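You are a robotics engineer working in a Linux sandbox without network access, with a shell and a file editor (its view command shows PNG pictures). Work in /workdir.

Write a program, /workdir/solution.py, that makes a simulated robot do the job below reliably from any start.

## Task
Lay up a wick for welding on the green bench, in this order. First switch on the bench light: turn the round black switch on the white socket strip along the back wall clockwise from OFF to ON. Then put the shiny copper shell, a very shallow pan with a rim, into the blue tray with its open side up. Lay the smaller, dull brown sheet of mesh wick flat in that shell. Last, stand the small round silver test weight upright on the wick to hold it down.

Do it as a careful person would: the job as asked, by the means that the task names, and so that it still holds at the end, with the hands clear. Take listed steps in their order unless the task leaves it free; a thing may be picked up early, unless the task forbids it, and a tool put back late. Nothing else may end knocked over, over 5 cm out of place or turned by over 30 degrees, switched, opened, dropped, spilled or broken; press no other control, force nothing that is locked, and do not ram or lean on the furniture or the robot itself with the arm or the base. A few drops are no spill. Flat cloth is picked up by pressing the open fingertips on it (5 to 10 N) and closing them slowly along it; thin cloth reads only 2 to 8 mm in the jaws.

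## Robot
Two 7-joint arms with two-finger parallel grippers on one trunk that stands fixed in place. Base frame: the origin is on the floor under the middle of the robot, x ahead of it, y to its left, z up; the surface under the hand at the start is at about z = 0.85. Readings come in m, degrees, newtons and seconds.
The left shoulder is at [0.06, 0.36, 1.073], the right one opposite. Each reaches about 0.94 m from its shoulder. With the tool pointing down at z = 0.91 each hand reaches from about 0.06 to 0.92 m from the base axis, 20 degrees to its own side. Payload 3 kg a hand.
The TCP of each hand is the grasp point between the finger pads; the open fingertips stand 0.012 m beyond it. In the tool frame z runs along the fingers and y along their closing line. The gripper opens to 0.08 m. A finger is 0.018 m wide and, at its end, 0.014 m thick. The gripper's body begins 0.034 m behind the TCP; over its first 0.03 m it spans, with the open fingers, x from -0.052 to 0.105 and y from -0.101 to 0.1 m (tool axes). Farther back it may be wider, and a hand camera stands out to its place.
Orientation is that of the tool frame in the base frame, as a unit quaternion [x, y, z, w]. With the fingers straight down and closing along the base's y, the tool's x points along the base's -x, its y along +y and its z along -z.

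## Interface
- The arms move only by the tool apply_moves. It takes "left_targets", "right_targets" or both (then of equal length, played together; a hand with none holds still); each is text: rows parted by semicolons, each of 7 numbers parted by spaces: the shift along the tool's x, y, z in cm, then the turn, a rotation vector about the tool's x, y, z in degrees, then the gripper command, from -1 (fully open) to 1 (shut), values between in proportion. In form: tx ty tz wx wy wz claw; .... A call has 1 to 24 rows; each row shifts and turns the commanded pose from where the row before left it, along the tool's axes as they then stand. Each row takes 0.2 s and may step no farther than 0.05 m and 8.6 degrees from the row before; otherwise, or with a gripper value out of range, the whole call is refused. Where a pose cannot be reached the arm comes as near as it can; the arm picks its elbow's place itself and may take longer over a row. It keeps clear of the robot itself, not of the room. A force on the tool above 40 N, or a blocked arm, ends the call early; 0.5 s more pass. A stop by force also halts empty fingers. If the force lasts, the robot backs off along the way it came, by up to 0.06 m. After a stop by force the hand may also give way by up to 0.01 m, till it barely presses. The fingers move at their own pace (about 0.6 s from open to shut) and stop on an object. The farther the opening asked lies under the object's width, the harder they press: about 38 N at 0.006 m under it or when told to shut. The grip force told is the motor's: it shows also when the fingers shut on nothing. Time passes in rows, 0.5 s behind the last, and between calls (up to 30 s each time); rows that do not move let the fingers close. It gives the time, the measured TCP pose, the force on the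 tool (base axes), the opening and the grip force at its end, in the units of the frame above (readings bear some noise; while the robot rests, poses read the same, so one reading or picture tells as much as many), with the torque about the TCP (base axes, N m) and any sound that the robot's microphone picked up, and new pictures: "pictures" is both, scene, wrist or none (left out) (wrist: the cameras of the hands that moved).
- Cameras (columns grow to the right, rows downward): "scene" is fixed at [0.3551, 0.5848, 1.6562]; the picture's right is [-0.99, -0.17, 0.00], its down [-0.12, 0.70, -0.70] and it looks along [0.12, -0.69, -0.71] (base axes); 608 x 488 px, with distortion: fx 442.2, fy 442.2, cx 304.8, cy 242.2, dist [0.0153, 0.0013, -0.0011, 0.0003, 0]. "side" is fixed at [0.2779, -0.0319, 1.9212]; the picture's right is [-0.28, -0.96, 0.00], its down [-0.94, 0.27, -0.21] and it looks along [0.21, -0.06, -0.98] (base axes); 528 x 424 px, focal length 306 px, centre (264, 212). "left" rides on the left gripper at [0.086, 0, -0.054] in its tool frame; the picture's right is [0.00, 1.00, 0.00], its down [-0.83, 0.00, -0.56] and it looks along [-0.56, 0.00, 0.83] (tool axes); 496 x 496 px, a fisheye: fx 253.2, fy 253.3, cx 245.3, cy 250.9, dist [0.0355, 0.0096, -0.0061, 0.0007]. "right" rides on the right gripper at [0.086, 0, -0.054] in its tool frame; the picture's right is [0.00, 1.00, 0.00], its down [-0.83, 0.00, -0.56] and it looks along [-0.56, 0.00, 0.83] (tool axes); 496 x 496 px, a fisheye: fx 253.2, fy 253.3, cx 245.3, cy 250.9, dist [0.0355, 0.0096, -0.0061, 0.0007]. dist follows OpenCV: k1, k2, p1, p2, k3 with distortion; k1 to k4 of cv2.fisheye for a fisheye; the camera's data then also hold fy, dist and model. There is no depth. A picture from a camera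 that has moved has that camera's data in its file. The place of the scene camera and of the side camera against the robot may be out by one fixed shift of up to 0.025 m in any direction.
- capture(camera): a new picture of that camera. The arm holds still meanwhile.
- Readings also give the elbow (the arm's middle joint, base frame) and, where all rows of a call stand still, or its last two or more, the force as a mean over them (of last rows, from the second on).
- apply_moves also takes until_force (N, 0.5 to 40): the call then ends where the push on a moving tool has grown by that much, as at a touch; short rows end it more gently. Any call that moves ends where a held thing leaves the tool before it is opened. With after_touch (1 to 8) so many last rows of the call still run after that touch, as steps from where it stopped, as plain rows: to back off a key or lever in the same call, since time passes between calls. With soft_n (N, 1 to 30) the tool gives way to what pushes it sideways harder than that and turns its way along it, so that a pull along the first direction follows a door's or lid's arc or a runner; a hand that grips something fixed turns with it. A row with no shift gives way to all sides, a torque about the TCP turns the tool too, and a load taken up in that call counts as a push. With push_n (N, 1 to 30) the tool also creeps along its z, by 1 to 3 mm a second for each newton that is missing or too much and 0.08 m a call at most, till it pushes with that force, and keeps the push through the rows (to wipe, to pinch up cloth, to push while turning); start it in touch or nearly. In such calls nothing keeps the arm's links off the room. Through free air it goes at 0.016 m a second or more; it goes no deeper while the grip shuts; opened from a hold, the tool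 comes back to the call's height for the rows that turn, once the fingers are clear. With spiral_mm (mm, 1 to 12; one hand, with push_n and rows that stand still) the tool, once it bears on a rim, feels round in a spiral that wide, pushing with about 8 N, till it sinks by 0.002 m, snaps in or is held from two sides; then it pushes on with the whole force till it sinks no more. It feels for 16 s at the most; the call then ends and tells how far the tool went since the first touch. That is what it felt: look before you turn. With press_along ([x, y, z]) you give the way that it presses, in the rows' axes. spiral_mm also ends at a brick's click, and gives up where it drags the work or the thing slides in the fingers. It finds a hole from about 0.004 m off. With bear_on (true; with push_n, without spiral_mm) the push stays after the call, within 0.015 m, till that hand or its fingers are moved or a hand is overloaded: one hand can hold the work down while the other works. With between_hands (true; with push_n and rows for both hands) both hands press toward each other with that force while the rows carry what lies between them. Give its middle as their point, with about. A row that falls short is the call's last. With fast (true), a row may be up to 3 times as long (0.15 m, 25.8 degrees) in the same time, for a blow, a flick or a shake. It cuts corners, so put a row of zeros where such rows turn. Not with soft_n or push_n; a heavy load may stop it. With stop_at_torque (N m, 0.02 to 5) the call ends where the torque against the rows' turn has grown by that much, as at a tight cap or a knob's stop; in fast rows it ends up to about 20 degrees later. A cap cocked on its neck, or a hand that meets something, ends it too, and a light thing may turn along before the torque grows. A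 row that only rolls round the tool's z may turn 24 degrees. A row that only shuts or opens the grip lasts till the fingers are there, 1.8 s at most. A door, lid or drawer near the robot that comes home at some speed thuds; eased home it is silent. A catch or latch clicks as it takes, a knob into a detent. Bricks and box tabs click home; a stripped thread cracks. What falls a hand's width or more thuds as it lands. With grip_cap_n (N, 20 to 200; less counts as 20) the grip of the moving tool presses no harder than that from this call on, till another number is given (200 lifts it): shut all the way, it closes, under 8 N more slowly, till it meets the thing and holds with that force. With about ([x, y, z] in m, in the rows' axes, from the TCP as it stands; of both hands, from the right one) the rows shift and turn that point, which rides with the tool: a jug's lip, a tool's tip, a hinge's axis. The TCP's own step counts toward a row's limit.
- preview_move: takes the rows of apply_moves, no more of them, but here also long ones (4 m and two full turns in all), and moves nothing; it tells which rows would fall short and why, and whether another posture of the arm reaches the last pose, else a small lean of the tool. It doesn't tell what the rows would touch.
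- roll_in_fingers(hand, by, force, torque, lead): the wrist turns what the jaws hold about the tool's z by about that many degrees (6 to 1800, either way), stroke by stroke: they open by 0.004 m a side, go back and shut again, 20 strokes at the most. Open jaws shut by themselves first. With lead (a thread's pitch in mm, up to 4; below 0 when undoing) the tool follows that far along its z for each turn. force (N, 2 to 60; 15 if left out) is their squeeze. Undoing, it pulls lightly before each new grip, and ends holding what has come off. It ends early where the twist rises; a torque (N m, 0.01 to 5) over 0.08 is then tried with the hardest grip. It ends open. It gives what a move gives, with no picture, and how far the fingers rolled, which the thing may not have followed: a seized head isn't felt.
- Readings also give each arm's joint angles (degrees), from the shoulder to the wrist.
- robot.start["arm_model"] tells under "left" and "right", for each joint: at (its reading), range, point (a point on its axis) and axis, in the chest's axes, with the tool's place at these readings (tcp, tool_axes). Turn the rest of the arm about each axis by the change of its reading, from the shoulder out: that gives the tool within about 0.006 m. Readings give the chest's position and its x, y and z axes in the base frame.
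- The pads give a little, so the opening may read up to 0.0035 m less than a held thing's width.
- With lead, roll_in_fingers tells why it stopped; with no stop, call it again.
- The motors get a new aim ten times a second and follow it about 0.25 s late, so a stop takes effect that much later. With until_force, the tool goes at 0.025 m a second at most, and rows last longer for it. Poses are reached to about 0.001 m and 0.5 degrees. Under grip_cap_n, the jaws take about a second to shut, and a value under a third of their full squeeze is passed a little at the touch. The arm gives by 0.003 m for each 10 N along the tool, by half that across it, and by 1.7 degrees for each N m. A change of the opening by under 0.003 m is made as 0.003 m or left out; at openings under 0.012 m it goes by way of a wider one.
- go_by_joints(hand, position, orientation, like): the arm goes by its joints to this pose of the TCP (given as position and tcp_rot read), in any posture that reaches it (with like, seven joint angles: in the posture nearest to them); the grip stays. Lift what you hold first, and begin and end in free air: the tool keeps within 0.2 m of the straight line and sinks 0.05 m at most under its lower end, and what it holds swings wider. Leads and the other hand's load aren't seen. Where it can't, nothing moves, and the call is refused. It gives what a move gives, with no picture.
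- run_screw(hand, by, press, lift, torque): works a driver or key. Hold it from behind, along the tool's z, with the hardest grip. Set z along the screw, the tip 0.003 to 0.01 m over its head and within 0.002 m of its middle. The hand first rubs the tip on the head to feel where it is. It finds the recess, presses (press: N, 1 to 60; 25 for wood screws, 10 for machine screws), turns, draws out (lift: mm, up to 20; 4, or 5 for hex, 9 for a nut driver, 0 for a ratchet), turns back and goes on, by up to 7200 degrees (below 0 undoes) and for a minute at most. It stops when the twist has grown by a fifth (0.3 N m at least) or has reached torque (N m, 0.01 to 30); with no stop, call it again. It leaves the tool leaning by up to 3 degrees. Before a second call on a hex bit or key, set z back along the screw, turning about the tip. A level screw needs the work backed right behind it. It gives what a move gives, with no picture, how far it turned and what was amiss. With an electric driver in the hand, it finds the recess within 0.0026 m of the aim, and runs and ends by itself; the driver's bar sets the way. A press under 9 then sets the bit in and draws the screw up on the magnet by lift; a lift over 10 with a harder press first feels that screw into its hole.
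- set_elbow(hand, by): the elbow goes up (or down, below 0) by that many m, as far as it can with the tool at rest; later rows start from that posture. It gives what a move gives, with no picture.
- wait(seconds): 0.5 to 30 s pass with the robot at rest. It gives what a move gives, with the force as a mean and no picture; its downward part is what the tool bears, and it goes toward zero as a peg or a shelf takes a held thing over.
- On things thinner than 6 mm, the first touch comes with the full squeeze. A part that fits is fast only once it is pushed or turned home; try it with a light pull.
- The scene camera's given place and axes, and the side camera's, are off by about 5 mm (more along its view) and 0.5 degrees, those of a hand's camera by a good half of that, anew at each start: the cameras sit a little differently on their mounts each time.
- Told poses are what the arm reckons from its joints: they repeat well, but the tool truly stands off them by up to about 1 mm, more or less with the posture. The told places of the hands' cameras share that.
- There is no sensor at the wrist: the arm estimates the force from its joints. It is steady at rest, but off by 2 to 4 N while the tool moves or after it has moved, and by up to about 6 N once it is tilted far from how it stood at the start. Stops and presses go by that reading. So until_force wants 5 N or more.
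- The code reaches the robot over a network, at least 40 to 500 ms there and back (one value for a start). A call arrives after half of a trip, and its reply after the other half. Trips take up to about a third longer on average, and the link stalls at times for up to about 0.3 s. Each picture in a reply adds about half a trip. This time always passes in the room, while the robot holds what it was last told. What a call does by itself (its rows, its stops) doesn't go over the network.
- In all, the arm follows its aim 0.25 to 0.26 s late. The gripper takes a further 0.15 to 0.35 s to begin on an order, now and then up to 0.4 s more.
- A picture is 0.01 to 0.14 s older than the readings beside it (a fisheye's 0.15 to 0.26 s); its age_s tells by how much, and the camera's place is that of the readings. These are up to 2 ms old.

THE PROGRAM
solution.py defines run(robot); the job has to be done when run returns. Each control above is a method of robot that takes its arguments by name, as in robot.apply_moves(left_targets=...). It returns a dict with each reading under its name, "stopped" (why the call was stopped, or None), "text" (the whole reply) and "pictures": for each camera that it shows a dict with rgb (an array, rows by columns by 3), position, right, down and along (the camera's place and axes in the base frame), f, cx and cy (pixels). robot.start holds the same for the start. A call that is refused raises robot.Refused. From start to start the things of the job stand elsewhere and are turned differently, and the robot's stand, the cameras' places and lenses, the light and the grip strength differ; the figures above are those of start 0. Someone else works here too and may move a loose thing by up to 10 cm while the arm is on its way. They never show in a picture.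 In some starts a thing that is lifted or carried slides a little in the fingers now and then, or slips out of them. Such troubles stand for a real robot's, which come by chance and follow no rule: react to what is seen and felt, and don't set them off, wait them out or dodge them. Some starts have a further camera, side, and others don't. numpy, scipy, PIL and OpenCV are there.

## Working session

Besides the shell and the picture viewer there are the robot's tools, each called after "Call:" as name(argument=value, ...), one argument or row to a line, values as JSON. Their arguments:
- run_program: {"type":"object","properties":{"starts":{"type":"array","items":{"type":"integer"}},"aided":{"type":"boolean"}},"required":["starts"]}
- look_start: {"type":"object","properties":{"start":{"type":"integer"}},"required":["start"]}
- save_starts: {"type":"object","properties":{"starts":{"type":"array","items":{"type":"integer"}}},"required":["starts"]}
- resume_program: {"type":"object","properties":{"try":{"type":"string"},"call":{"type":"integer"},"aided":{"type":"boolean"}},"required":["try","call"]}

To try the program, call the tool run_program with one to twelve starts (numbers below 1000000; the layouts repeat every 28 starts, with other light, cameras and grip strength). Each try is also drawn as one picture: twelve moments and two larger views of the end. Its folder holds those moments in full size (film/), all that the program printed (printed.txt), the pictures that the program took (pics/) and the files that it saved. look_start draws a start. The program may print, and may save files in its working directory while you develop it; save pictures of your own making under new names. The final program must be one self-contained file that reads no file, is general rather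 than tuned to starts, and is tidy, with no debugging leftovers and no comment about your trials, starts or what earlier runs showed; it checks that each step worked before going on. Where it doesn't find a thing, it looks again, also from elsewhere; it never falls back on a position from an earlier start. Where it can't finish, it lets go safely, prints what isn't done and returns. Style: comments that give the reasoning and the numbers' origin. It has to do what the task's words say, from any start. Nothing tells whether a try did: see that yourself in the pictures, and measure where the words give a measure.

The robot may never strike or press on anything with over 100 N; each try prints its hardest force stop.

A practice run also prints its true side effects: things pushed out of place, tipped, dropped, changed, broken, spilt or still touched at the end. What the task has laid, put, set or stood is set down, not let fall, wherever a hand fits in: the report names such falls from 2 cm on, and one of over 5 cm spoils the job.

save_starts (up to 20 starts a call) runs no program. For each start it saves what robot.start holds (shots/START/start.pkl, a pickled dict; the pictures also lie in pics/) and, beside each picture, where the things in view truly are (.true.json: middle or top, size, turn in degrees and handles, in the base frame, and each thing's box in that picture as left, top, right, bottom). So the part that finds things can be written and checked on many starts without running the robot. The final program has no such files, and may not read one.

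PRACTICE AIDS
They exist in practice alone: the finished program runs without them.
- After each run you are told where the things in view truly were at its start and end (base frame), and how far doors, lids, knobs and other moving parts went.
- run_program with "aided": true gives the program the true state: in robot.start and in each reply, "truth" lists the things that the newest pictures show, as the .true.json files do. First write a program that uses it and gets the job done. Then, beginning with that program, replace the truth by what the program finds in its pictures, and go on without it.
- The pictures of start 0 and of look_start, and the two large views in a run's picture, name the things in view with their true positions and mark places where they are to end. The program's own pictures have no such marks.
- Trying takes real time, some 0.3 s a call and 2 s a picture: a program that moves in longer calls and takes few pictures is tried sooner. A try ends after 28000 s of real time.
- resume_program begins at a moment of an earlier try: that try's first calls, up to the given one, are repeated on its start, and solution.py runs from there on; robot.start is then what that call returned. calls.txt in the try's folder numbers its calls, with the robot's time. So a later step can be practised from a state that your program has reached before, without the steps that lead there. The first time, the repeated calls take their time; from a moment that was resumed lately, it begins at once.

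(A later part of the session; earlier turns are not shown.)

Call:
run_program(
  starts=[7017,7018,7019,7020,7024,7027,7005,7008,7010,7022,7025,7026],
  aided=true,
)

```text
start 7017: the program ran to its end; ended at 2043 s after 1119 calls; force stops 0; side effects: none; picture: runs/040_start7017/film.png
truly, at the start (base frame, m): wick bench light switch middle [0.929, -0.02, 1.05], turned to 0.0 degrees (shut 0.0, open 90.0); clean shell middle [0.423, -0.336, 0.852], turned -178.0 degrees; wick tray top [0.454, 0.216, 0.854], turned -168.0 degrees; mesh wick middle [0.366, -0.106, 0.851], turned -7.0 degrees; test weight middle [0.242, -0.04, 0.872], turned 173.0 degrees; spot welder lever middle [0.673, -0.501, 1.172], turned to -0.0 degrees (shut 0.0, open 75.0); spot welder ram middle [0.635, -0.45, 1.049], slid to -0.0 (shut 0.0, open 0.04); spot welder power switch middle [0.548, -0.22, 0.91], turned to 0.0 degrees (shut 0.0, open 90.0); wick tray middle [0.454, 0.216, 0.864], turned -168.0 degrees; powder can middle [0.765, -0.319, 1.574], turned -92.0 degrees; powder can middle [0.764, -0.435, 1.574], turned -87.0 degrees
truly, at the end (base frame, m): wick bench light switch middle [0.929, -0.02, 1.05], turned to 90.0 degrees (shut 0.0, open 90.0); clean shell middle [0.466, -0.258, 0.852], turned -177.0 degrees; wick tray top [0.454, 0.216, 0.854], turned -168.0 degrees; mesh wick middle [0.366, -0.106, 0.851], turned -7.0 degrees; test weight middle [0.242, -0.04, 0.872], turned 173.0 degrees; spot welder power switch middle [0.548, -0.22, 0.91], turned to 0.0 degrees (shut 0.0, open 90.0); spot welder ram middle [0.635, -0.45, 1.049], slid to -0.0 (shut 0.0, open 0.04); spot welder lever middle [0.673, -0.501, 1.172], turned to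 -0.0 degrees (shut 0.0, open 75.0); hand brush middle [0.29, -0.811, 0.889], turned 90.0 degrees; powder spoon middle [0.39, -0.73, 0.857], turned -10.0 degrees
truly, parts that move: wick bench light switch turns from 0 (shut) to 90 (open) degrees: 0 at the start, 0 to 90 on the way, 90 at the end; spot welder lever turns from 0 (shut) to 75 (open) degrees: -0 at the start, -0 to -0 on the way, -0 at the end; spot welder ram slides from 0 (shut) to 40 (open) mm: -0 at the start, -0 to -0 on the way, -0 at the end; spot welder power switch turns from 0 (shut) to 90 (open) degrees: 0 at the start, 0 to 0 on the way, 0 at the end; wick bench shells drawer slides from 0 (shut) to 384 (open) mm: 0 at the start, 0 to 0 on the way, 0 at the end
With the shell: the shell isn't where it was seen
With the shell: no clear way across the bench
With the shell: no clear way across the bench
With the shell: no clear way across the bench
With the shell: no clear way across the bench
With the shell: no clear way across the bench
With the shell: no clear way across the bench
With the shell: no clear way across the bench
With the shell: no clear way across the bench
With the shell: no clear way across the bench
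With the shell: no clear way across the bench
With the shell: no clear way across the bench
With the shell: no clear way across the bench
With the shell: no clear way across the bench
With the shell: no clear way across the bench
With the shell: no clear way across the bench
With the shell: no clear way across the bench
With the shell: no clear way across the bench
With the shell: no clear way across the bench
With the shell: no clear way across the bench
With the shell: no clear way across the bench
With the shell: no clear way across the bench
With the shell: no clear way across the bench
With the shell: no clear way across the bench
With the shell: no clear way across the bench
With the shell: no clear way across the bench
With the shell: no clear way across the bench
With the shell: no clear way across the bench
With the shell: no clear way across the bench
With the shell: no clear way across the bench
With the shell: no clear way across the bench
With the shell: no clear way across the bench
With the shell: no clear way across the bench
With the shell: no clear way across the bench
With the shell: no clear way across the bench
With the shell: no clear way across the bench
With the shell: no clear way across the bench
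With the shell: no clear way across the bench
With the shell: no clear way across the bench
With the shell: no clear way across the bench
With the shell: no clear way across the bench
With the shell: no clear way across the bench
With the shell: no clear way across the bench
With the shell: no clear way across the bench
END wick [  91.9 -157.    -1. ] yaw -10 tilt 0 | weight [120.4 -72.4  21. ] tilt 0 | shell [ 87. 466. -12.] 0
Giving up: too many tries have gone wrong
Not done: the shell in the tray, the wick in the shell, the weight upright on the wick

start 7018: the program ran to its end; ended at 278 s after 168 calls; force stops 1, the hardest at 40 N; side effects: none; picture: runs/040_start7018/film.png
truly, at the start (base frame, m): wick bench light switch middle [0.929, -0.07, 1.05], turned to 0.0 degrees (shut 0.0, open 90.0); clean shell middle [0.342, -0.387, 0.852], turned -129.0 degrees; wick tray top [0.469, 0.029, 0.854], turned 115.0 degrees; mesh wick middle [0.357, -0.218, 0.851], turned -98.0 degrees; test weight middle [0.304, 0.139, 0.872], turned 173.0 degrees; spot welder power switch middle [0.548, -0.27, 0.91], turned to 0.0 degrees (shut 0.0, open 90.0); spot welder ram middle [0.635, -0.5, 1.049], slid to -0.0 (shut 0.0, open 0.04); spot welder lever middle [0.673, -0.551, 1.172], turned to -0.0 degrees (shut 0.0, open 75.0); mesh roll middle [0.76, 0.07, 1.6], turned -91.0 degrees; wick tray middle [0.469, 0.029, 0.864], turned 115.0 degrees
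truly, at the end (base frame, m): wick bench light switch middle [0.929, -0.07, 1.05], turned to 90.0 degrees (shut 0.0, open 90.0); clean shell middle [0.47, 0.028, 0.856], turned -155.0 degrees; wick tray top [0.469, 0.029, 0.854], turned 115.0 degrees; mesh wick middle [0.469, 0.029, 0.858], turned -154.0 degrees; test weight middle [0.471, 0.03, 0.881], turned 168.0 degrees; wick tray middle [0.469, 0.029, 0.864], turned 115.0 degrees; spot welder power switch middle [0.548, -0.27, 0.91], turned to 0.0 degrees (shut 0.0, open 90.0); contact thermometer middle [0.375, 0.714, 0.862], turned 70.0 degrees
truly, parts that move: wick bench light switch turns from 0 (shut) to 90 (open) degrees: 0 at the start, 0 to 90 on the way, 90 at the end; spot welder power switch turns from 0 (shut) to 90 (open) degrees: 0 at the start, 0 to 0 on the way, 0 at the end; spot welder ram slides from 0 (shut) to 40 (open) mm: -0 at the start, -0 to -0 on the way, -0 at the end; spot welder lever turns from 0 (shut) to 75 (open) degrees: -0 at the start, -0 to -0 on the way, -0 at the end; wick bench shells drawer slides from 0 (shut) to 384 (open) mm: 0 at the start, 0 to 0 on the way, 0 at the end; wick bench powder drawer slides from 0 (shut) to 384 (open) mm: 0 at the start, 0 to 0 on the way, 0 at the end
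With the shell: the shell slipped out of the fingers
With the shell: the shell slipped out of the fingers
With the weight: the weight slipped out of the fingers
END wick [ 0.5 -1.3  2. ] yaw 1 tilt 0 | weight [-2.2 -0.1 23. ] tilt 0 | shell [-1. -0. -8.] 0
Done: the light switched on, the shell in the tray, the wick in the shell, the weight upright on the wick

start 7019: the program ran to its end; ended at 355 s after 220 calls; force stops 0; side effects: none; picture: runs/040_start7019/film.png
truly, at the start (base frame, m): wick bench light switch middle [0.929, -0.07, 1.05], turned to 0.0 degrees (shut 0.0, open 90.0); clean shell middle [0.439, -0.323, 0.852], turned 14.0 degrees; wick tray top [0.505, 0.052, 0.854], turned -122.0 degrees; mesh wick middle [0.321, 0.04, 0.851], turned 14.0 degrees; test weight middle [0.298, 0.17, 0.872], turned -73.0 degrees; spot welder power switch middle [0.548, -0.27, 0.91], turned to 0.0 degrees (shut 0.0, open 90.0); spot welder ram middle [0.635, -0.5, 1.049], slid to -0.0 (shut 0.0, open 0.04); spot welder lever middle [0.674, -0.551, 1.172], turned to -0.0 degrees (shut 0.0, open 75.0); wick tray middle [0.505, 0.052, 0.864], turned -122.0 degrees; powder can middle [0.764, -0.249, 1.574], turned -88.0 degrees
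truly, at the end (base frame, m): wick bench light switch middle [0.929, -0.07, 1.05], turned to 90.0 degrees (shut 0.0, open 90.0); clean shell middle [0.505, 0.051, 0.856], turned -31.0 degrees; wick tray top [0.505, 0.051, 0.854], turned -122.0 degrees; mesh wick middle [0.506, 0.05, 0.858], turned -31.0 degrees; test weight middle [0.505, 0.051, 0.881], turned -73.0 degrees; wick tray middle [0.505, 0.051, 0.864], turned -122.0 degrees; contact thermometer middle [0.375, 0.714, 0.862], turned 70.0 degrees; spot welder power switch middle [0.548, -0.27, 0.91], turned to 0.0 degrees (shut 0.0, open 90.0)
truly, parts that move: wick bench light switch turns from 0 (shut) to 90 (open) degrees: 0 at the start, 0 to 90 on the way, 90 at the end; spot welder power switch turns from 0 (shut) to 90 (open) degrees: 0 at the start, 0 to 0 on the way, 0 at the end; spot welder ram slides from 0 (shut) to 40 (open) mm: -0 at the start, -0 to -0 on the way, -0 at the end; spot welder lever turns from 0 (shut) to 75 (open) degrees: -0 at the start, -0 to -0 on the way, -0 at the end; wick bench shells drawer slides from 0 (shut) to 384 (open) mm: 0 at the start, 0 to 0 on the way, 0 at the end; wick bench powder drawer slides from 0 (shut) to 384 (open) mm: 0 at the start, 0 to 0 on the way, 0 at the end
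With the shell: the shell isn't where it was seen
With the shell: the shell slipped out of the fingers
With the wick: the wick slipped out of the fingers
With the weight: the weight slipped out of the fingers
END wick [ 1.4 -0.3  2. ] yaw 0 tilt 0 | weight [-1.4  0.3 23. ] tilt 0 | shell [ 0.  0. -8.] 0
Done: the light switched on, the shell in the tray, the wick in the shell, the weight upright on the wick

start 7020: the program ran to its end; ended at 165 s after 92 calls; force stops 0; side effects: none; picture: runs/040_start7020/film.png
truly, at the start (base frame, m): wick bench light switch middle [0.929, -0.07, 1.05], turned to 0.0 degrees (shut 0.0, open 90.0); clean shell middle [0.343, -0.42, 0.852], turned 67.0 degrees; wick tray top [0.5, -0.049, 0.855], turned -80.0 degrees; mesh wick middle [0.324, -0.175, 0.851], turned 134.0 degrees; test weight middle [0.391, 0.186, 0.872], turned 90.0 degrees; spot welder ram middle [0.635, -0.5, 1.049], slid to -0.0 (shut 0.0, open 0.04); spot welder lever middle [0.673, -0.551, 1.172], turned to -0.0 degrees (shut 0.0, open 75.0); spot welder power switch middle [0.548, -0.27, 0.91], turned to 0.0 degrees (shut 0.0, open 90.0); wick tray middle [0.5, -0.049, 0.865], turned -80.0 degrees
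truly, at the end (base frame, m): wick bench light switch middle [0.929, -0.07, 1.05], turned to 90.0 degrees (shut 0.0, open 90.0); clean shell middle [0.485, -0.03, 0.856], turned 10.0 degrees; wick tray top [0.5, -0.05, 0.855], turned -80.0 degrees; mesh wick middle [0.486, -0.029, 0.859], turned -170.0 degrees; test weight middle [0.486, -0.031, 0.881], turned 85.0 degrees; wick tray middle [0.5, -0.05, 0.865], turned -80.0 degrees; spot welder power switch middle [0.548, -0.27, 0.91], turned to 0.0 degrees (shut 0.0, open 90.0); spot welder lever middle [0.673, -0.551, 1.172], turned to -0.0 degrees (shut 0.0, open 75.0); spot welder ram middle [0.635, -0.5, 1.049], slid to -0.0 (shut 0.0, open 0.04); hand brush middle [0.29, -0.861, 0.889], turned 90.0 degrees
truly, parts that move: wick bench light switch turns from 0 (shut) to 90 (open) degrees: 0 at the start, 0 to 90 on the way, 90 at the end; spot welder ram slides from 0 (shut) to 40 (open) mm: -0 at the start, -0 to -0 on the way, -0 at the end; spot welder lever turns from 0 (shut) to 75 (open) degrees: -0 at the start, -0 to -0 on the way, -0 at the end; spot welder power switch turns from 0 (shut) to 90 (open) degrees: 0 at the start, 0 to 0 on the way, 0 at the end; wick bench shells drawer slides from 0 (shut) to 384 (open) mm: 0 at the start, 0 to 0 on the way, 0 at the end
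END wick [1.2 0.8 3. ] yaw 0 tilt 1 | weight [-0.3 -2.  22. ] tilt 1 | shell [-22. -11.  -9.] 1
Done: the light switched on, the shell in the tray, the wick in the shell, the weight upright on the wick

start 7024: the program ran to its end; ended at 226 s after 108 calls; force stops 0; side effects: none; picture: runs/040_start7024/film.png
truly, at the start (base frame, m): wick bench light switch middle [0.929, -0.02, 1.05], turned to 0.0 degrees (shut 0.0, open 90.0); clean shell middle [0.444, -0.19, 0.852], turned 107.0 degrees; wick tray top [0.509, 0.147, 0.854], turned 92.0 degrees; mesh wick middle [0.301, 0.012, 0.851], turned -58.0 degrees; test weight middle [0.277, 0.156, 0.872], turned 105.0 degrees; spot welder lever middle [0.674, -0.501, 1.172], turned to -0.0 degrees (shut 0.0, open 75.0); spot welder ram middle [0.635, -0.45, 1.049], slid to -0.0 (shut 0.0, open 0.04); spot welder power switch middle [0.548, -0.22, 0.91], turned to 0.0 degrees (shut 0.0, open 90.0); wick tray middle [0.509, 0.147, 0.864], turned 92.0 degrees
truly, at the end (base frame, m): wick bench light switch middle [0.929, -0.02, 1.05], turned to 90.0 degrees (shut 0.0, open 90.0); clean shell middle [0.51, 0.147, 0.856], turned -177.0 degrees; wick tray top [0.509, 0.147, 0.854], turned 92.0 degrees; mesh wick middle [0.511, 0.147, 0.858], turned 2.0 degrees; test weight middle [0.512, 0.147, 0.881], turned 112.0 degrees; wick tray middle [0.509, 0.147, 0.864], turned 92.0 degrees; contact thermometer middle [0.375, 0.764, 0.862], turned 70.0 degrees; spot welder power switch middle [0.548, -0.22, 0.91], turned to 0.0 degrees (shut 0.0, open 90.0)
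truly, parts that move: wick bench light switch turns from 0 (shut) to 90 (open) degrees: 0 at the start, 0 to 90 on the way, 90 at the end; spot welder lever turns from 0 (shut) to 75 (open) degrees: -0 at the start, -0 to -0 on the way, -0 at the end; spot welder ram slides from 0 (shut) to 40 (open) mm: -0 at the start, -0 to -0 on the way, -0 at the end; spot welder power switch turns from 0 (shut) to 90 (open) degrees: 0 at the start, 0 to 0 on the way, 0 at the end; wick bench shells drawer slides from 0 (shut) to 384 (open) mm: 0 at the start, 0 to 0 on the way, 0 at the end; wick bench powder drawer slides from 0 (shut) to 384 (open) mm: 0 at the start, 0 to 0 on the way, 0 at the end
With the weight: the weight isn't where it was seen
END wick [-1.   0.1  2. ] yaw -1 tilt 0 | weight [-1.   0.1 23. ] tilt 0 | shell [-0. -1. -8.] 0
Done: the light switched on, the shell in the tray, the wick in the shell, the weight upright on the wick

start 7027: the program ran to its end; ended at 222 s after 129 calls; force stops 0; side effects: none; picture: runs/040_start7027/film.png
truly, at the start (base frame, m): wick bench light switch middle [0.929, -0.07, 1.05], turned to 0.0 degrees (shut 0.0, open 90.0); clean shell middle [0.45, -0.178, 0.852], turned 164.0 degrees; wick tray top [0.507, 0.16, 0.854], turned 158.0 degrees; mesh wick middle [0.302, -0.112, 0.851], turned 46.0 degrees; test weight middle [0.338, 0.105, 0.872], turned -3.0 degrees; spot welder lever middle [0.673, -0.551, 1.172], turned to -0.0 degrees (shut 0.0, open 75.0); spot welder ram middle [0.635, -0.5, 1.049], slid to -0.0 (shut 0.0, open 0.04); spot welder power switch middle [0.548, -0.27, 0.91], turned to 0.0 degrees (shut 0.0, open 90.0); wick tray middle [0.507, 0.16, 0.864], turned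 158.0 degrees
truly, at the end (base frame, m): wick bench light switch middle [0.929, -0.07, 1.05], turned to 90.0 degrees (shut 0.0, open 90.0); clean shell middle [0.507, 0.16, 0.856], turned 158.0 degrees; wick tray top [0.507, 0.16, 0.854], turned 158.0 degrees; mesh wick middle [0.51, 0.16, 0.858], turned 158.0 degrees; test weight middle [0.508, 0.161, 0.881], turned 5.0 degrees; wick tray middle [0.507, 0.16, 0.864], turned 158.0 degrees; spot welder lever middle [0.673, -0.551, 1.172], turned to -0.0 degrees (shut 0.0, open 75.0); spot welder ram middle [0.635, -0.5, 1.049], slid to -0.0 (shut 0.0, open 0.04); hand brush middle [0.29, -0.861, 0.889], turned 90.0 degrees; spot welder power switch middle [0.548, -0.27, 0.91], turned to 0.0 degrees (shut 0.0, open 90.0); powder spoon middle [0.39, -0.78, 0.857], turned -10.0 degrees
truly, parts that move: wick bench light switch turns from 0 (shut) to 90 (open) degrees: 0 at the start, 0 to 90 on the way, 90 at the end; spot welder lever turns from 0 (shut) to 75 (open) degrees: -0 at the start, -0 to -0 on the way, -0 at the end; spot welder ram slides from 0 (shut) to 40 (open) mm: -0 at the start, -0 to -0 on the way, -0 at the end; spot welder power switch turns from 0 (shut) to 90 (open) degrees: 0 at the start, 0 to 0 on the way, 0 at the end; wick bench shells drawer slides from 0 (shut) to 384 (open) mm: 0 at the start, 0 to 0 on the way, 0 at the end
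With the wick: the wick slipped out of the fingers
END wick [-2.8 -1.1  2. ] yaw 0 tilt 0 | weight [ 2.2 -0.2 23. ] tilt 0 | shell [ 0.  0. -8.] 0
Done: the light switched on, the shell in the tray, the wick in the shell, the weight upright on the wick

start 7005: the program ran to its end; ended at 187 s after 103 calls; force stops 0; side effects: none; picture: runs/040_start7005/film.png
truly, at the start (base frame, m): wick bench light switch middle [0.929, -0.02, 1.05], turned to 0.0 degrees (shut 0.0, open 90.0); clean shell middle [0.316, -0.227, 0.852], turned -1.0 degrees; wick tray top [0.502, 0.122, 0.854], turned -108.0 degrees; mesh wick middle [0.351, 0.144, 0.851], turned -178.0 degrees; test weight middle [0.324, 0.22, 0.872], turned -94.0 degrees; spot welder ram middle [0.635, -0.45, 1.049], slid to -0.0 (shut 0.0, open 0.04); spot welder lever middle [0.673, -0.501, 1.172], turned to -0.0 degrees (shut 0.0, open 75.0); spot welder power switch middle [0.548, -0.22, 0.91], turned to 0.0 degrees (shut 0.0, open 90.0); mesh roll middle [0.76, -0.092, 1.6], turned -87.0 degrees; wick tray middle [0.502, 0.122, 0.864], turned -108.0 degrees
truly, at the end (base frame, m): wick bench light switch middle [0.929, -0.02, 1.05], turned to 90.0 degrees (shut 0.0, open 90.0); clean shell middle [0.502, 0.12, 0.856], turned -19.0 degrees; wick tray top [0.502, 0.121, 0.854], turned -108.0 degrees; mesh wick middle [0.501, 0.119, 0.858], turned 161.0 degrees; test weight middle [0.503, 0.12, 0.881], turned -98.0 degrees; wick tray middle [0.502, 0.121, 0.864], turned -108.0 degrees; contact thermometer middle [0.375, 0.764, 0.862], turned 70.0 degrees; spot welder power switch middle [0.548, -0.22, 0.91], turned to 0.0 degrees (shut 0.0, open 90.0)
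truly, parts that move: wick bench light switch turns from 0 (shut) to 90 (open) degrees: 0 at the start, 0 to 90 on the way, 90 at the end; spot welder ram slides from 0 (shut) to 40 (open) mm: -0 at the start, -0 to -0 on the way, -0 at the end; spot welder lever turns from 0 (shut) to 75 (open) degrees: -0 at the start, -0 to -0 on the way, -0 at the end; spot welder power switch turns from 0 (shut) to 90 (open) degrees: 0 at the start, 0 to 0 on the way, 0 at the end; wick bench shells drawer slides from 0 (shut) to 384 (open) mm: 0 at the start, 0 to 0 on the way, 0 at the end
END wick [-0.6 -1.3  2. ] yaw 0 tilt 0 | weight [ 1.6  1.6 23. ] tilt 0 | shell [ 1.  0. -8.] 0
Done: the light switched on, the shell in the tray, the wick in the shell, the weight upright on the wick

start 7008: the program ran to its end; ended at 265 s after 148 calls; force stops 0; side effects: none; picture: runs/040_start7008/film.png
truly, at the start (base frame, m): wick bench light switch middle [0.929, -0.02, 1.05], turned to 0.0 degrees (shut 0.0, open 90.0); clean shell middle [0.394, -0.194, 0.852], turned -79.0 degrees; wick tray top [0.475, -0.008, 0.854], turned -103.0 degrees; mesh wick middle [0.317, 0.062, 0.851], turned 161.0 degrees; test weight middle [0.263, -0.019, 0.872], turned -31.0 degrees; spot welder ram middle [0.635, -0.45, 1.049], slid to -0.0 (shut 0.0, open 0.04); spot welder lever middle [0.673, -0.501, 1.172], turned to -0.0 degrees (shut 0.0, open 75.0); spot welder power switch middle [0.548, -0.22, 0.91], turned to 0.0 degrees (shut 0.0, open 90.0); powder can middle [0.765, -0.319, 1.574], turned -92.0 degrees; powder can middle [0.764, -0.199, 1.574], turned -88.0 degrees
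truly, at the end (base frame, m): wick bench light switch middle [0.929, -0.02, 1.05], turned to 90.0 degrees (shut 0.0, open 90.0); clean shell middle [0.468, 0.013, 0.856], turned -12.0 degrees; wick tray top [0.475, -0.008, 0.854], turned -103.0 degrees; mesh wick middle [0.467, 0.014, 0.858], turned 166.0 degrees; test weight middle [0.469, 0.011, 0.881], turned -29.0 degrees; wick tray middle [0.475, -0.008, 0.864], turned -103.0 degrees; spot welder power switch middle [0.548, -0.22, 0.91], turned to 0.0 degrees (shut 0.0, open 90.0); spot welder lever middle [0.673, -0.501, 1.172], turned to -0.0 degrees (shut 0.0, open 75.0); spot welder ram middle [0.635, -0.45, 1.049], slid to -0.0 (shut 0.0, open 0.04); hand brush middle [0.29, -0.811, 0.889], turned 90.0 degrees; powder spoon middle [0.39, -0.73, 0.857], turned -10.0 degrees
truly, parts that move: wick bench light switch turns from 0 (shut) to 90 (open) degrees: 0 at the start, 0 to 90 on the way, 90 at the end; spot welder ram slides from 0 (shut) to 40 (open) mm: -0 at the start, -0 to -0 on the way, -0 at the end; spot welder lever turns from 0 (shut) to 75 (open) degrees: -0 at the start, -0 to -0 on the way, -0 at the end; spot welder power switch turns from 0 (shut) to 90 (open) degrees: 0 at the start, 0 to 0 on the way, 0 at the end; wick bench shells drawer slides from 0 (shut) to 384 (open) mm: 0 at the start, 0 to 0 on the way, 0 at the end
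With the wick: the shell isn't where it was seen
END wick [-1.2  0.8  2. ] yaw -2 tilt 0 | weight [ 2.6 -2.5 23. ] tilt 0 | shell [-19. -12.  -8.] 0
Done: the light switched on, the shell in the tray, the wick in the shell, the weight upright on the wick

start 7010: the program ran to its end; ended at 284 s after 137 calls; force stops 0; side effects: none; picture: runs/040_start7010/film.png
truly, at the start (base frame, m): wick bench light switch middle [0.929, 0.03, 1.05], turned to 0.0 degrees (shut 0.0, open 90.0); clean shell middle [0.5, -0.188, 0.852], turned -108.0 degrees; wick tray top [0.504, 0.062, 0.854], turned -95.0 degrees; mesh wick middle [0.349, -0.101, 0.851], turned -47.0 degrees; test weight middle [0.402, 0.266, 0.872], turned 114.0 degrees; spot welder ram middle [0.635, -0.4, 1.049], slid to -0.0 (shut 0.0, open 0.04); spot welder lever middle [0.674, -0.451, 1.172], turned to -0.0 degrees (shut 0.0, open 75.0); spot welder power switch middle [0.548, -0.17, 0.91], turned to 0.0 degrees (shut 0.0, open 90.0); mesh roll middle [0.759, 0.17, 1.6], turned -91.0 degrees; mesh roll middle [0.76, 0.066, 1.6], turned -90.0 degrees; mesh roll middle [0.864, 0.165, 1.6], turned -92.0 degrees; wick tray middle [0.504, 0.062, 0.864], turned -95.0 degrees; mesh roll middle [0.76, -0.041, 1.6], turned -87.0 degrees
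truly, at the end (base frame, m): wick bench light switch middle [0.929, 0.03, 1.05], turned to 90.0 degrees (shut 0.0, open 90.0); clean shell middle [0.492, 0.064, 0.856], turned 175.0 degrees; wick tray top [0.504, 0.062, 0.854], turned -95.0 degrees; mesh wick middle [0.491, 0.064, 0.858], turned -4.0 degrees; test weight middle [0.493, 0.064, 0.881], turned 110.0 degrees; wick tray middle [0.504, 0.062, 0.864], turned -95.0 degrees; spot welder power switch middle [0.548, -0.17, 0.91], turned to 0.0 degrees (shut 0.0, open 90.0); hand brush middle [0.29, -0.761, 0.889], turned 90.0 degrees; spot welder lever middle [0.674, -0.451, 1.172], turned to -0.0 degrees (shut 0.0, open 75.0); spot welder ram middle [0.635, -0.4, 1.049], slid to -0.0 (shut 0.0, open 0.04); powder spoon middle [0.39, -0.68, 0.857], turned -10.0 degrees; powder cup middle [0.43, -0.77, 0.888], turned 90.0 degrees
truly, parts that move: wick bench light switch turns from 0 (shut) to 90 (open) degrees: 0 at the start, 0 to 90 on the way, 90 at the end; spot welder ram slides from 0 (shut) to 40 (open) mm: -0 at the start, -0 to -0 on the way, -0 at the end; spot welder lever turns from 0 (shut) to 75 (open) degrees: -0 at the start, -0 to -0 on the way, -0 at the end; spot welder power switch turns from 0 (shut) to 90 (open) degrees: 0 at the start, 0 to 0 on the way, 0 at the end
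With the shell: the shell isn't where it was seen
END wick [1.  0.1 2. ] yaw 1 tilt 0 | weight [-2.  -0.2 23. ] tilt 0 | shell [ -1. -12.  -8.] 0
Done: the light switched on, the shell in the tray, the wick in the shell, the weight upright on the wick

start 7022: the program ran to its end; ended at 209 s after 102 calls; force stops 0; side effects: none; picture: runs/040_start7022/film.png
truly, at the start (base frame, m): wick bench light switch middle [0.929, -0.02, 1.05], turned to 0.0 degrees (shut 0.0, open 90.0); clean shell middle [0.314, -0.087, 0.852], turned -90.0 degrees; wick tray top [0.471, -0.147, 0.854], turned 83.0 degrees; mesh wick middle [0.474, 0.199, 0.851], turned -152.0 degrees; test weight middle [0.358, 0.213, 0.872], turned -43.0 degrees; spot welder ram middle [0.635, -0.45, 1.049], slid to -0.0 (shut 0.0, open 0.04); spot welder lever middle [0.674, -0.501, 1.172], turned to -0.0 degrees (shut 0.0, open 75.0); spot welder power switch middle [0.548, -0.22, 0.91], turned to 0.0 degrees (shut 0.0, open 90.0); wick tray middle [0.471, -0.147, 0.864], turned 83.0 degrees; mesh roll middle [0.76, -0.091, 1.6], turned -87.0 degrees
truly, at the end (base frame, m): wick bench light switch middle [0.929, -0.02, 1.05], turned to 90.0 degrees (shut 0.0, open 90.0); clean shell middle [0.464, -0.124, 0.856], turned -7.0 degrees; wick tray top [0.471, -0.145, 0.854], turned 83.0 degrees; mesh wick middle [0.463, -0.124, 0.858], turned 174.0 degrees; test weight middle [0.465, -0.124, 0.881], turned -79.0 degrees; spot welder power switch middle [0.548, -0.22, 0.91], turned to 0.0 degrees (shut 0.0, open 90.0); wick tray middle [0.471, -0.145, 0.864], turned 83.0 degrees; spot welder ram middle [0.635, -0.45, 1.049], slid to -0.0 (shut 0.0, open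 0.04); contact thermometer middle [0.375, 0.764, 0.862], turned 70.0 degrees; spot welder lever middle [0.674, -0.501, 1.172], turned to -0.0 degrees (shut 0.0, open 75.0)
truly, parts that move: wick bench light switch turns from 0 (shut) to 90 (open) degrees: 0 at the start, 0 to 90 on the way, 90 at the end; spot welder ram slides from 0 (shut) to 40 (open) mm: -0 at the start, -0 to -0 on the way, -0 at the end; spot welder lever turns from 0 (shut) to 75 (open) degrees: -0 at the start, -0 to -0 on the way, -0 at the end; spot welder power switch turns from 0 (shut) to 90 (open) degrees: 0 at the start, 0 to 0 on the way, 0 at the end; wick bench shells drawer slides from 0 (shut) to 384 (open) mm: 0 at the start, 0 to 0 on the way, 0 at the end
With the shell: the shell isn't where it was seen
END wick [-1.  -0.1  2. ] yaw 1 tilt 0 | weight [ 2.   0.2 23. ] tilt 0 | shell [20. 10. -8.] 0
Done: the light switched on, the shell in the tray, the wick in the shell, the weight upright on the wick

start 7025: the program ran to its end; ended at 1068 s after 607 calls; force stops 0; side effects: none; picture: runs/040_start7025/film.png
truly, at the start (base frame, m): wick bench light switch middle [0.929, 0.03, 1.05], turned to 0.0 degrees (shut 0.0, open 90.0); clean shell middle [0.416, -0.172, 0.852], turned 177.0 degrees; wick tray top [0.384, 0.094, 0.854], turned 18.0 degrees; mesh wick middle [0.264, 0.271, 0.851], turned -42.0 degrees; test weight middle [0.469, 0.293, 0.872], turned -76.0 degrees; spot welder power switch middle [0.548, -0.17, 0.91], turned to 0.0 degrees (shut 0.0, open 90.0); spot welder ram middle [0.635, -0.4, 1.049], slid to -0.0 (shut 0.0, open 0.04); spot welder lever middle [0.673, -0.451, 1.172], turned to -0.0 degrees (shut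 0.0, open 75.0)
truly, at the end (base frame, m): wick bench light switch middle [0.929, 0.03, 1.05], turned to 90.0 degrees (shut 0.0, open 90.0); clean shell middle [0.385, 0.096, 0.856], turned -161.0 degrees; wick tray top [0.384, 0.095, 0.854], turned 18.0 degrees; mesh wick middle [0.385, 0.094, 0.858], turned 8.0 degrees; test weight middle [0.469, 0.293, 0.872], turned -76.0 degrees; wick tray middle [0.384, 0.095, 0.864], turned 18.0 degrees; spot welder power switch middle [0.548, -0.17, 0.91], turned to 0.0 degrees (shut 0.0, open 90.0)
truly, parts that move: wick bench light switch turns from 0 (shut) to 90 (open) degrees: 0 at the start, 0 to 90 on the way, 90 at the end; spot welder power switch turns from 0 (shut) to 90 (open) degrees: 0 at the start, 0 to 0 on the way, 0 at the end; spot welder ram slides from 0 (shut) to 40 (open) mm: -0 at the start, -0 to -0 on the way, -0 at the end; spot welder lever turns from 0 (shut) to 75 (open) degrees: -0 at the start, -0 to -0 on the way, -0 at the end; wick bench shells drawer slides from 0 (shut) to 384 (open) mm: 0 at the start, 0 to 0 on the way, 0 at the end; wick bench powder drawer slides from 0 (shut) to 384 (open) mm: 0 at the start, 0 to 0 on the way, 0 at the end
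With the shell: the shell slipped out of the fingers
With the shell: the shell slipped out of the fingers
With the shell: the shell slipped out of the fingers
With the wick: the wick slipped out of the fingers
With the wick: the wick slipped out of the fingers
With the wick: the wick isn't under the fingertips
END wick [0.7 1.9 2. ] yaw -11 tilt 0 | weight [-144.2 -160.8   14. ] tilt 0 | shell [ 1.  1. -8.] 0
Giving up: too many tries have gone wrong
Not done: the wick in the shell, the weight upright on the wick

start 7026: the program ran to its end; ended at 170 s after 97 calls; force stops 0; side effects: none; picture: runs/040_start7026/film.png
truly, at the start (base frame, m): wick bench light switch middle [0.929, 0.03, 1.05], turned to 0.0 degrees (shut 0.0, open 90.0); clean shell middle [0.33, -0.317, 0.852], turned 74.0 degrees; wick tray top [0.472, -0.136, 0.854], turned -86.0 degrees; mesh wick middle [0.274, -0.016, 0.851], turned -61.0 degrees; test weight middle [0.382, 0.239, 0.872], turned 97.0 degrees; spot welder lever middle [0.674, -0.451, 1.172], turned to -0.0 degrees (shut 0.0, open 75.0); spot welder ram middle [0.635, -0.4, 1.049], slid to -0.0 (shut 0.0, open 0.04); spot welder power switch middle [0.548, -0.17, 0.91], turned to 0.0 degrees (shut 0.0, open 90.0); wick tray middle [0.472, -0.136, 0.864], turned -86.0 degrees
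truly, at the end (base frame, m): wick bench light switch middle [0.929, 0.03, 1.05], turned to 90.0 degrees (shut 0.0, open 90.0); clean shell middle [0.459, -0.116, 0.856], turned -176.0 degrees; wick tray top [0.472, -0.136, 0.854], turned -86.0 degrees; mesh wick middle [0.459, -0.117, 0.858], turned 4.0 degrees; test weight middle [0.46, -0.117, 0.881], turned 55.0 degrees; spot welder power switch middle [0.548, -0.17, 0.91], turned to 0.0 degrees (shut 0.0, open 90.0); wick tray middle [0.472, -0.136, 0.864], turned -86.0 degrees; spot welder ram middle [0.635, -0.4, 1.049], slid to -0.0 (shut 0.0, open 0.04); spot welder lever middle [0.674, -0.451, 1.172], turned to -0.0 degrees (shut 0.0, open 75.0); contact thermometer middle [0.375, 0.814, 0.862], turned 70.0 degrees
truly, parts that move: wick bench light switch turns from 0 (shut) to 90 (open) degrees: 0 at the start, 0 to 90 on the way, 90 at the end; spot welder lever turns from 0 (shut) to 75 (open) degrees: -0 at the start, -0 to -0 on the way, -0 at the end; spot welder ram slides from 0 (shut) to 40 (open) mm: -0 at the start, -0 to -0 on the way, -0 at the end; spot welder power switch turns from 0 (shut) to 90 (open) degrees: 0 at the start, 0 to 0 on the way, 0 at the end; wick bench shells drawer slides from 0 (shut) to 384 (open) mm: 0 at the start, 0 to 0 on the way, 0 at the end
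END wick [0.1 1.  2. ] yaw 0 tilt 0 | weight [-1.   0.1 23. ] tilt 0 | shell [-21. -12.  -8.] 0
Done: the light switched on, the shell in the tray, the wick in the shell, the weight upright on the wick
```

```bash
cd /workdir; n=$(grep -n "no clear way" runs/040_start7017/trace.txt | head -1 | cut -d: -f1); sed -n "$((n-14)),$((n+2))p" runs/040_start7017/trace.txt | grep -v "  fit" | cut -c1-130; echo; grep -n "#####\|on_shell\|>>" runs/040_start7025/trace.txt | sed -n '9,40p' | cut -c1-150
```

```text
      find shell 0.94 [ 0.4868 -0.2784  0.85  ] 3.4 err [-0.2  0.6] z0.0 y0.4 tilt0 
  [48] 94 apply r [ 0.4873 -0.2786  0.902 ] F[-2 -1 -1] w0.0800 q[  6  -2   4 150   0  32   7]
  [49] 95 apply r [ 0.4872 -0.2787  0.9015] F[-3  0 -2] w0.0800 q[  6  -2   4 150   0  32   7]
      find shell 0.96 [ 0.4873 -0.2785  0.85  ] 3.5 err [0.3 0.5] z0.0 y0.5 tilt0 
  [50] 97 apply r [ 0.4871 -0.2788  0.8705] F[-1 -2 -1] w0.0800 q[  6   3   4 150  -2  27   8]
  [51] 98 apply r [ 0.487  -0.2789  0.8706] F[-1 -2 -1] w0.0800 q[  6   3   4 150  -2  27   8]
      find shell 0.93 [ 0.4873 -0.2784  0.85  ] 3.5 err [0.3 0.6] z0.0 y0.5 tilt0 
  [52] 101 apply r [ 0.4871 -0.2783  0.8623] F[-2 -4 -1] w0.0800 q[  6   5   4 150  -1  25   8] stopped in row 11 (right hand): th
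  [53] 102 apply r [ 0.4871 -0.2783  0.8623] F[-2 -4 -1] w0.0800 q[  6   5   4 150  -1  25   8]
      find shell 0.87 [ 0.4876 -0.2784  0.85  ] 3.2 err [0.6 0.6] z0.0 y0.2 tilt0 
>> With the shell: no clear way across the bench
  [54] 106 apply r [ 0.4868 -0.2785  0.8823] F[ 0 -3 -2] w0.0800 q[  6   1   4 150   0  28   7]
  [55] 107 apply r [ 0.4875 -0.2786  0.9347] F[ 0  0 -2] w0.0800 q[  6  -6   4 149   1  37   7]

241:     next_action ##### step wick: wick None
265:>> With the wick: the wick slipped out of the fingers
281:     next_action ##### step wick: wick None
305:>> With the wick: the wick slipped out of the fingers
316:     update_on_shell True [-31.1  61.1   0. ] err [-6.5 11.8] z-3.0 y2.3 tilt17 
318:     next_action ##### step wick: wick (array([0.3842, 0.0946, 0.854 ]), np.float64(18.27137361002003))
329:>> With the wick: the wick isn't under the fingertips
340:     update_on_shell False 
350:     update_on_shell False 
360:     next_action ##### step wick: wick (array([0.3832, 0.0946, 0.854 ]), np.float64(18.224208316986612))
382:     update_on_shell True [-16.  -16.4   3.5] err [ 0.1 -0.9] z0.5 y0.3 tilt0 
383:     next_action ##### step wick: wick (array([0.3842, 0.0947, 0.854 ]), np.float64(18.32088607359065))
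402:     update_on_shell True [-14.8 -12.7   3.5] err [0.6 1.1] z0.5 y-0.7 tilt0 
403:     next_action ##### step wick: wick (array([0.3847, 0.0958, 0.854 ]), np.float64(18.30754544546623))
425:     update_on_shell True [-11.2 -10.5   3.5] err [0.3 0.4] z0.5 y-0.7 tilt0 
426:     next_action ##### step wick: wick (array([0.3846, 0.0959, 0.854 ]), np.float64(18.302139042693177))
448:     update_on_shell True [-7.8 -8.5  3.5] err [-1.8  0.4] z0.5 y-1.0 tilt0 
449:     next_action ##### step wick: wick (array([0.383 , 0.0959, 0.854 ]), np.float64(18.024531170406043))
468:     update_on_shell True [-6.3 -8.5  3.5] err [-1.2  0. ] z0.5 y-0.0 tilt0 
469:     next_action ##### step wick: wick (array([0.3832, 0.0951, 0.854 ]), np.float64(17.95932702511475))
488:     update_on_shell True [ -2.7 -12.5   3.5] err [-0.9 -0.6] z0.5 y0.2 tilt0 
489:     next_action ##### step wick: wick (array([0.3838, 0.0951, 0.854 ]), np.float64(18.157998931746327))
508:     update_on_shell True [-4.6 -5.5  3.5] err [ 0.4 -0.5] z0.5 y-1.7 tilt0 
509:     next_action ##### step wick: wick (array([0.384 , 0.0952, 0.854 ]), np.float64(18.329550900821605))
528:     update_on_shell True [-3.5 -5.1  3.5] err [0.1 1. ] z0.5 y0.4 tilt0 
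529:     next_action ##### step wick: wick (array([0.3848, 0.0959, 0.854 ]), np.float64(18.411425748950872))
548:     update_on_shell True [-2.6 -5.3  3.5] err [0.  1.5] z0.5 y-0.6 tilt0 
549:     next_action ##### step wick: wick (array([0.3848, 0.0963, 0.854 ]), np.float64(18.367753846688338))
571:     update_on_shell True [-5.8 -6.3  3.5] err [0.3 1.4] z0.5 y0.3 tilt0 
572:     next_action ##### step wick: wick (array([0.3848, 0.0962, 0.854 ]), np.float64(18.287582896708695))
594:     update_on_shell True [-3.4 -5.6  3.5] err [0.3 1.1] z0.5 y-1.6 tilt0 
595:     next_action ##### step wick: wick (array([0.3848, 0.0964, 0.854 ]), np.float64(18.39267088665415))
```

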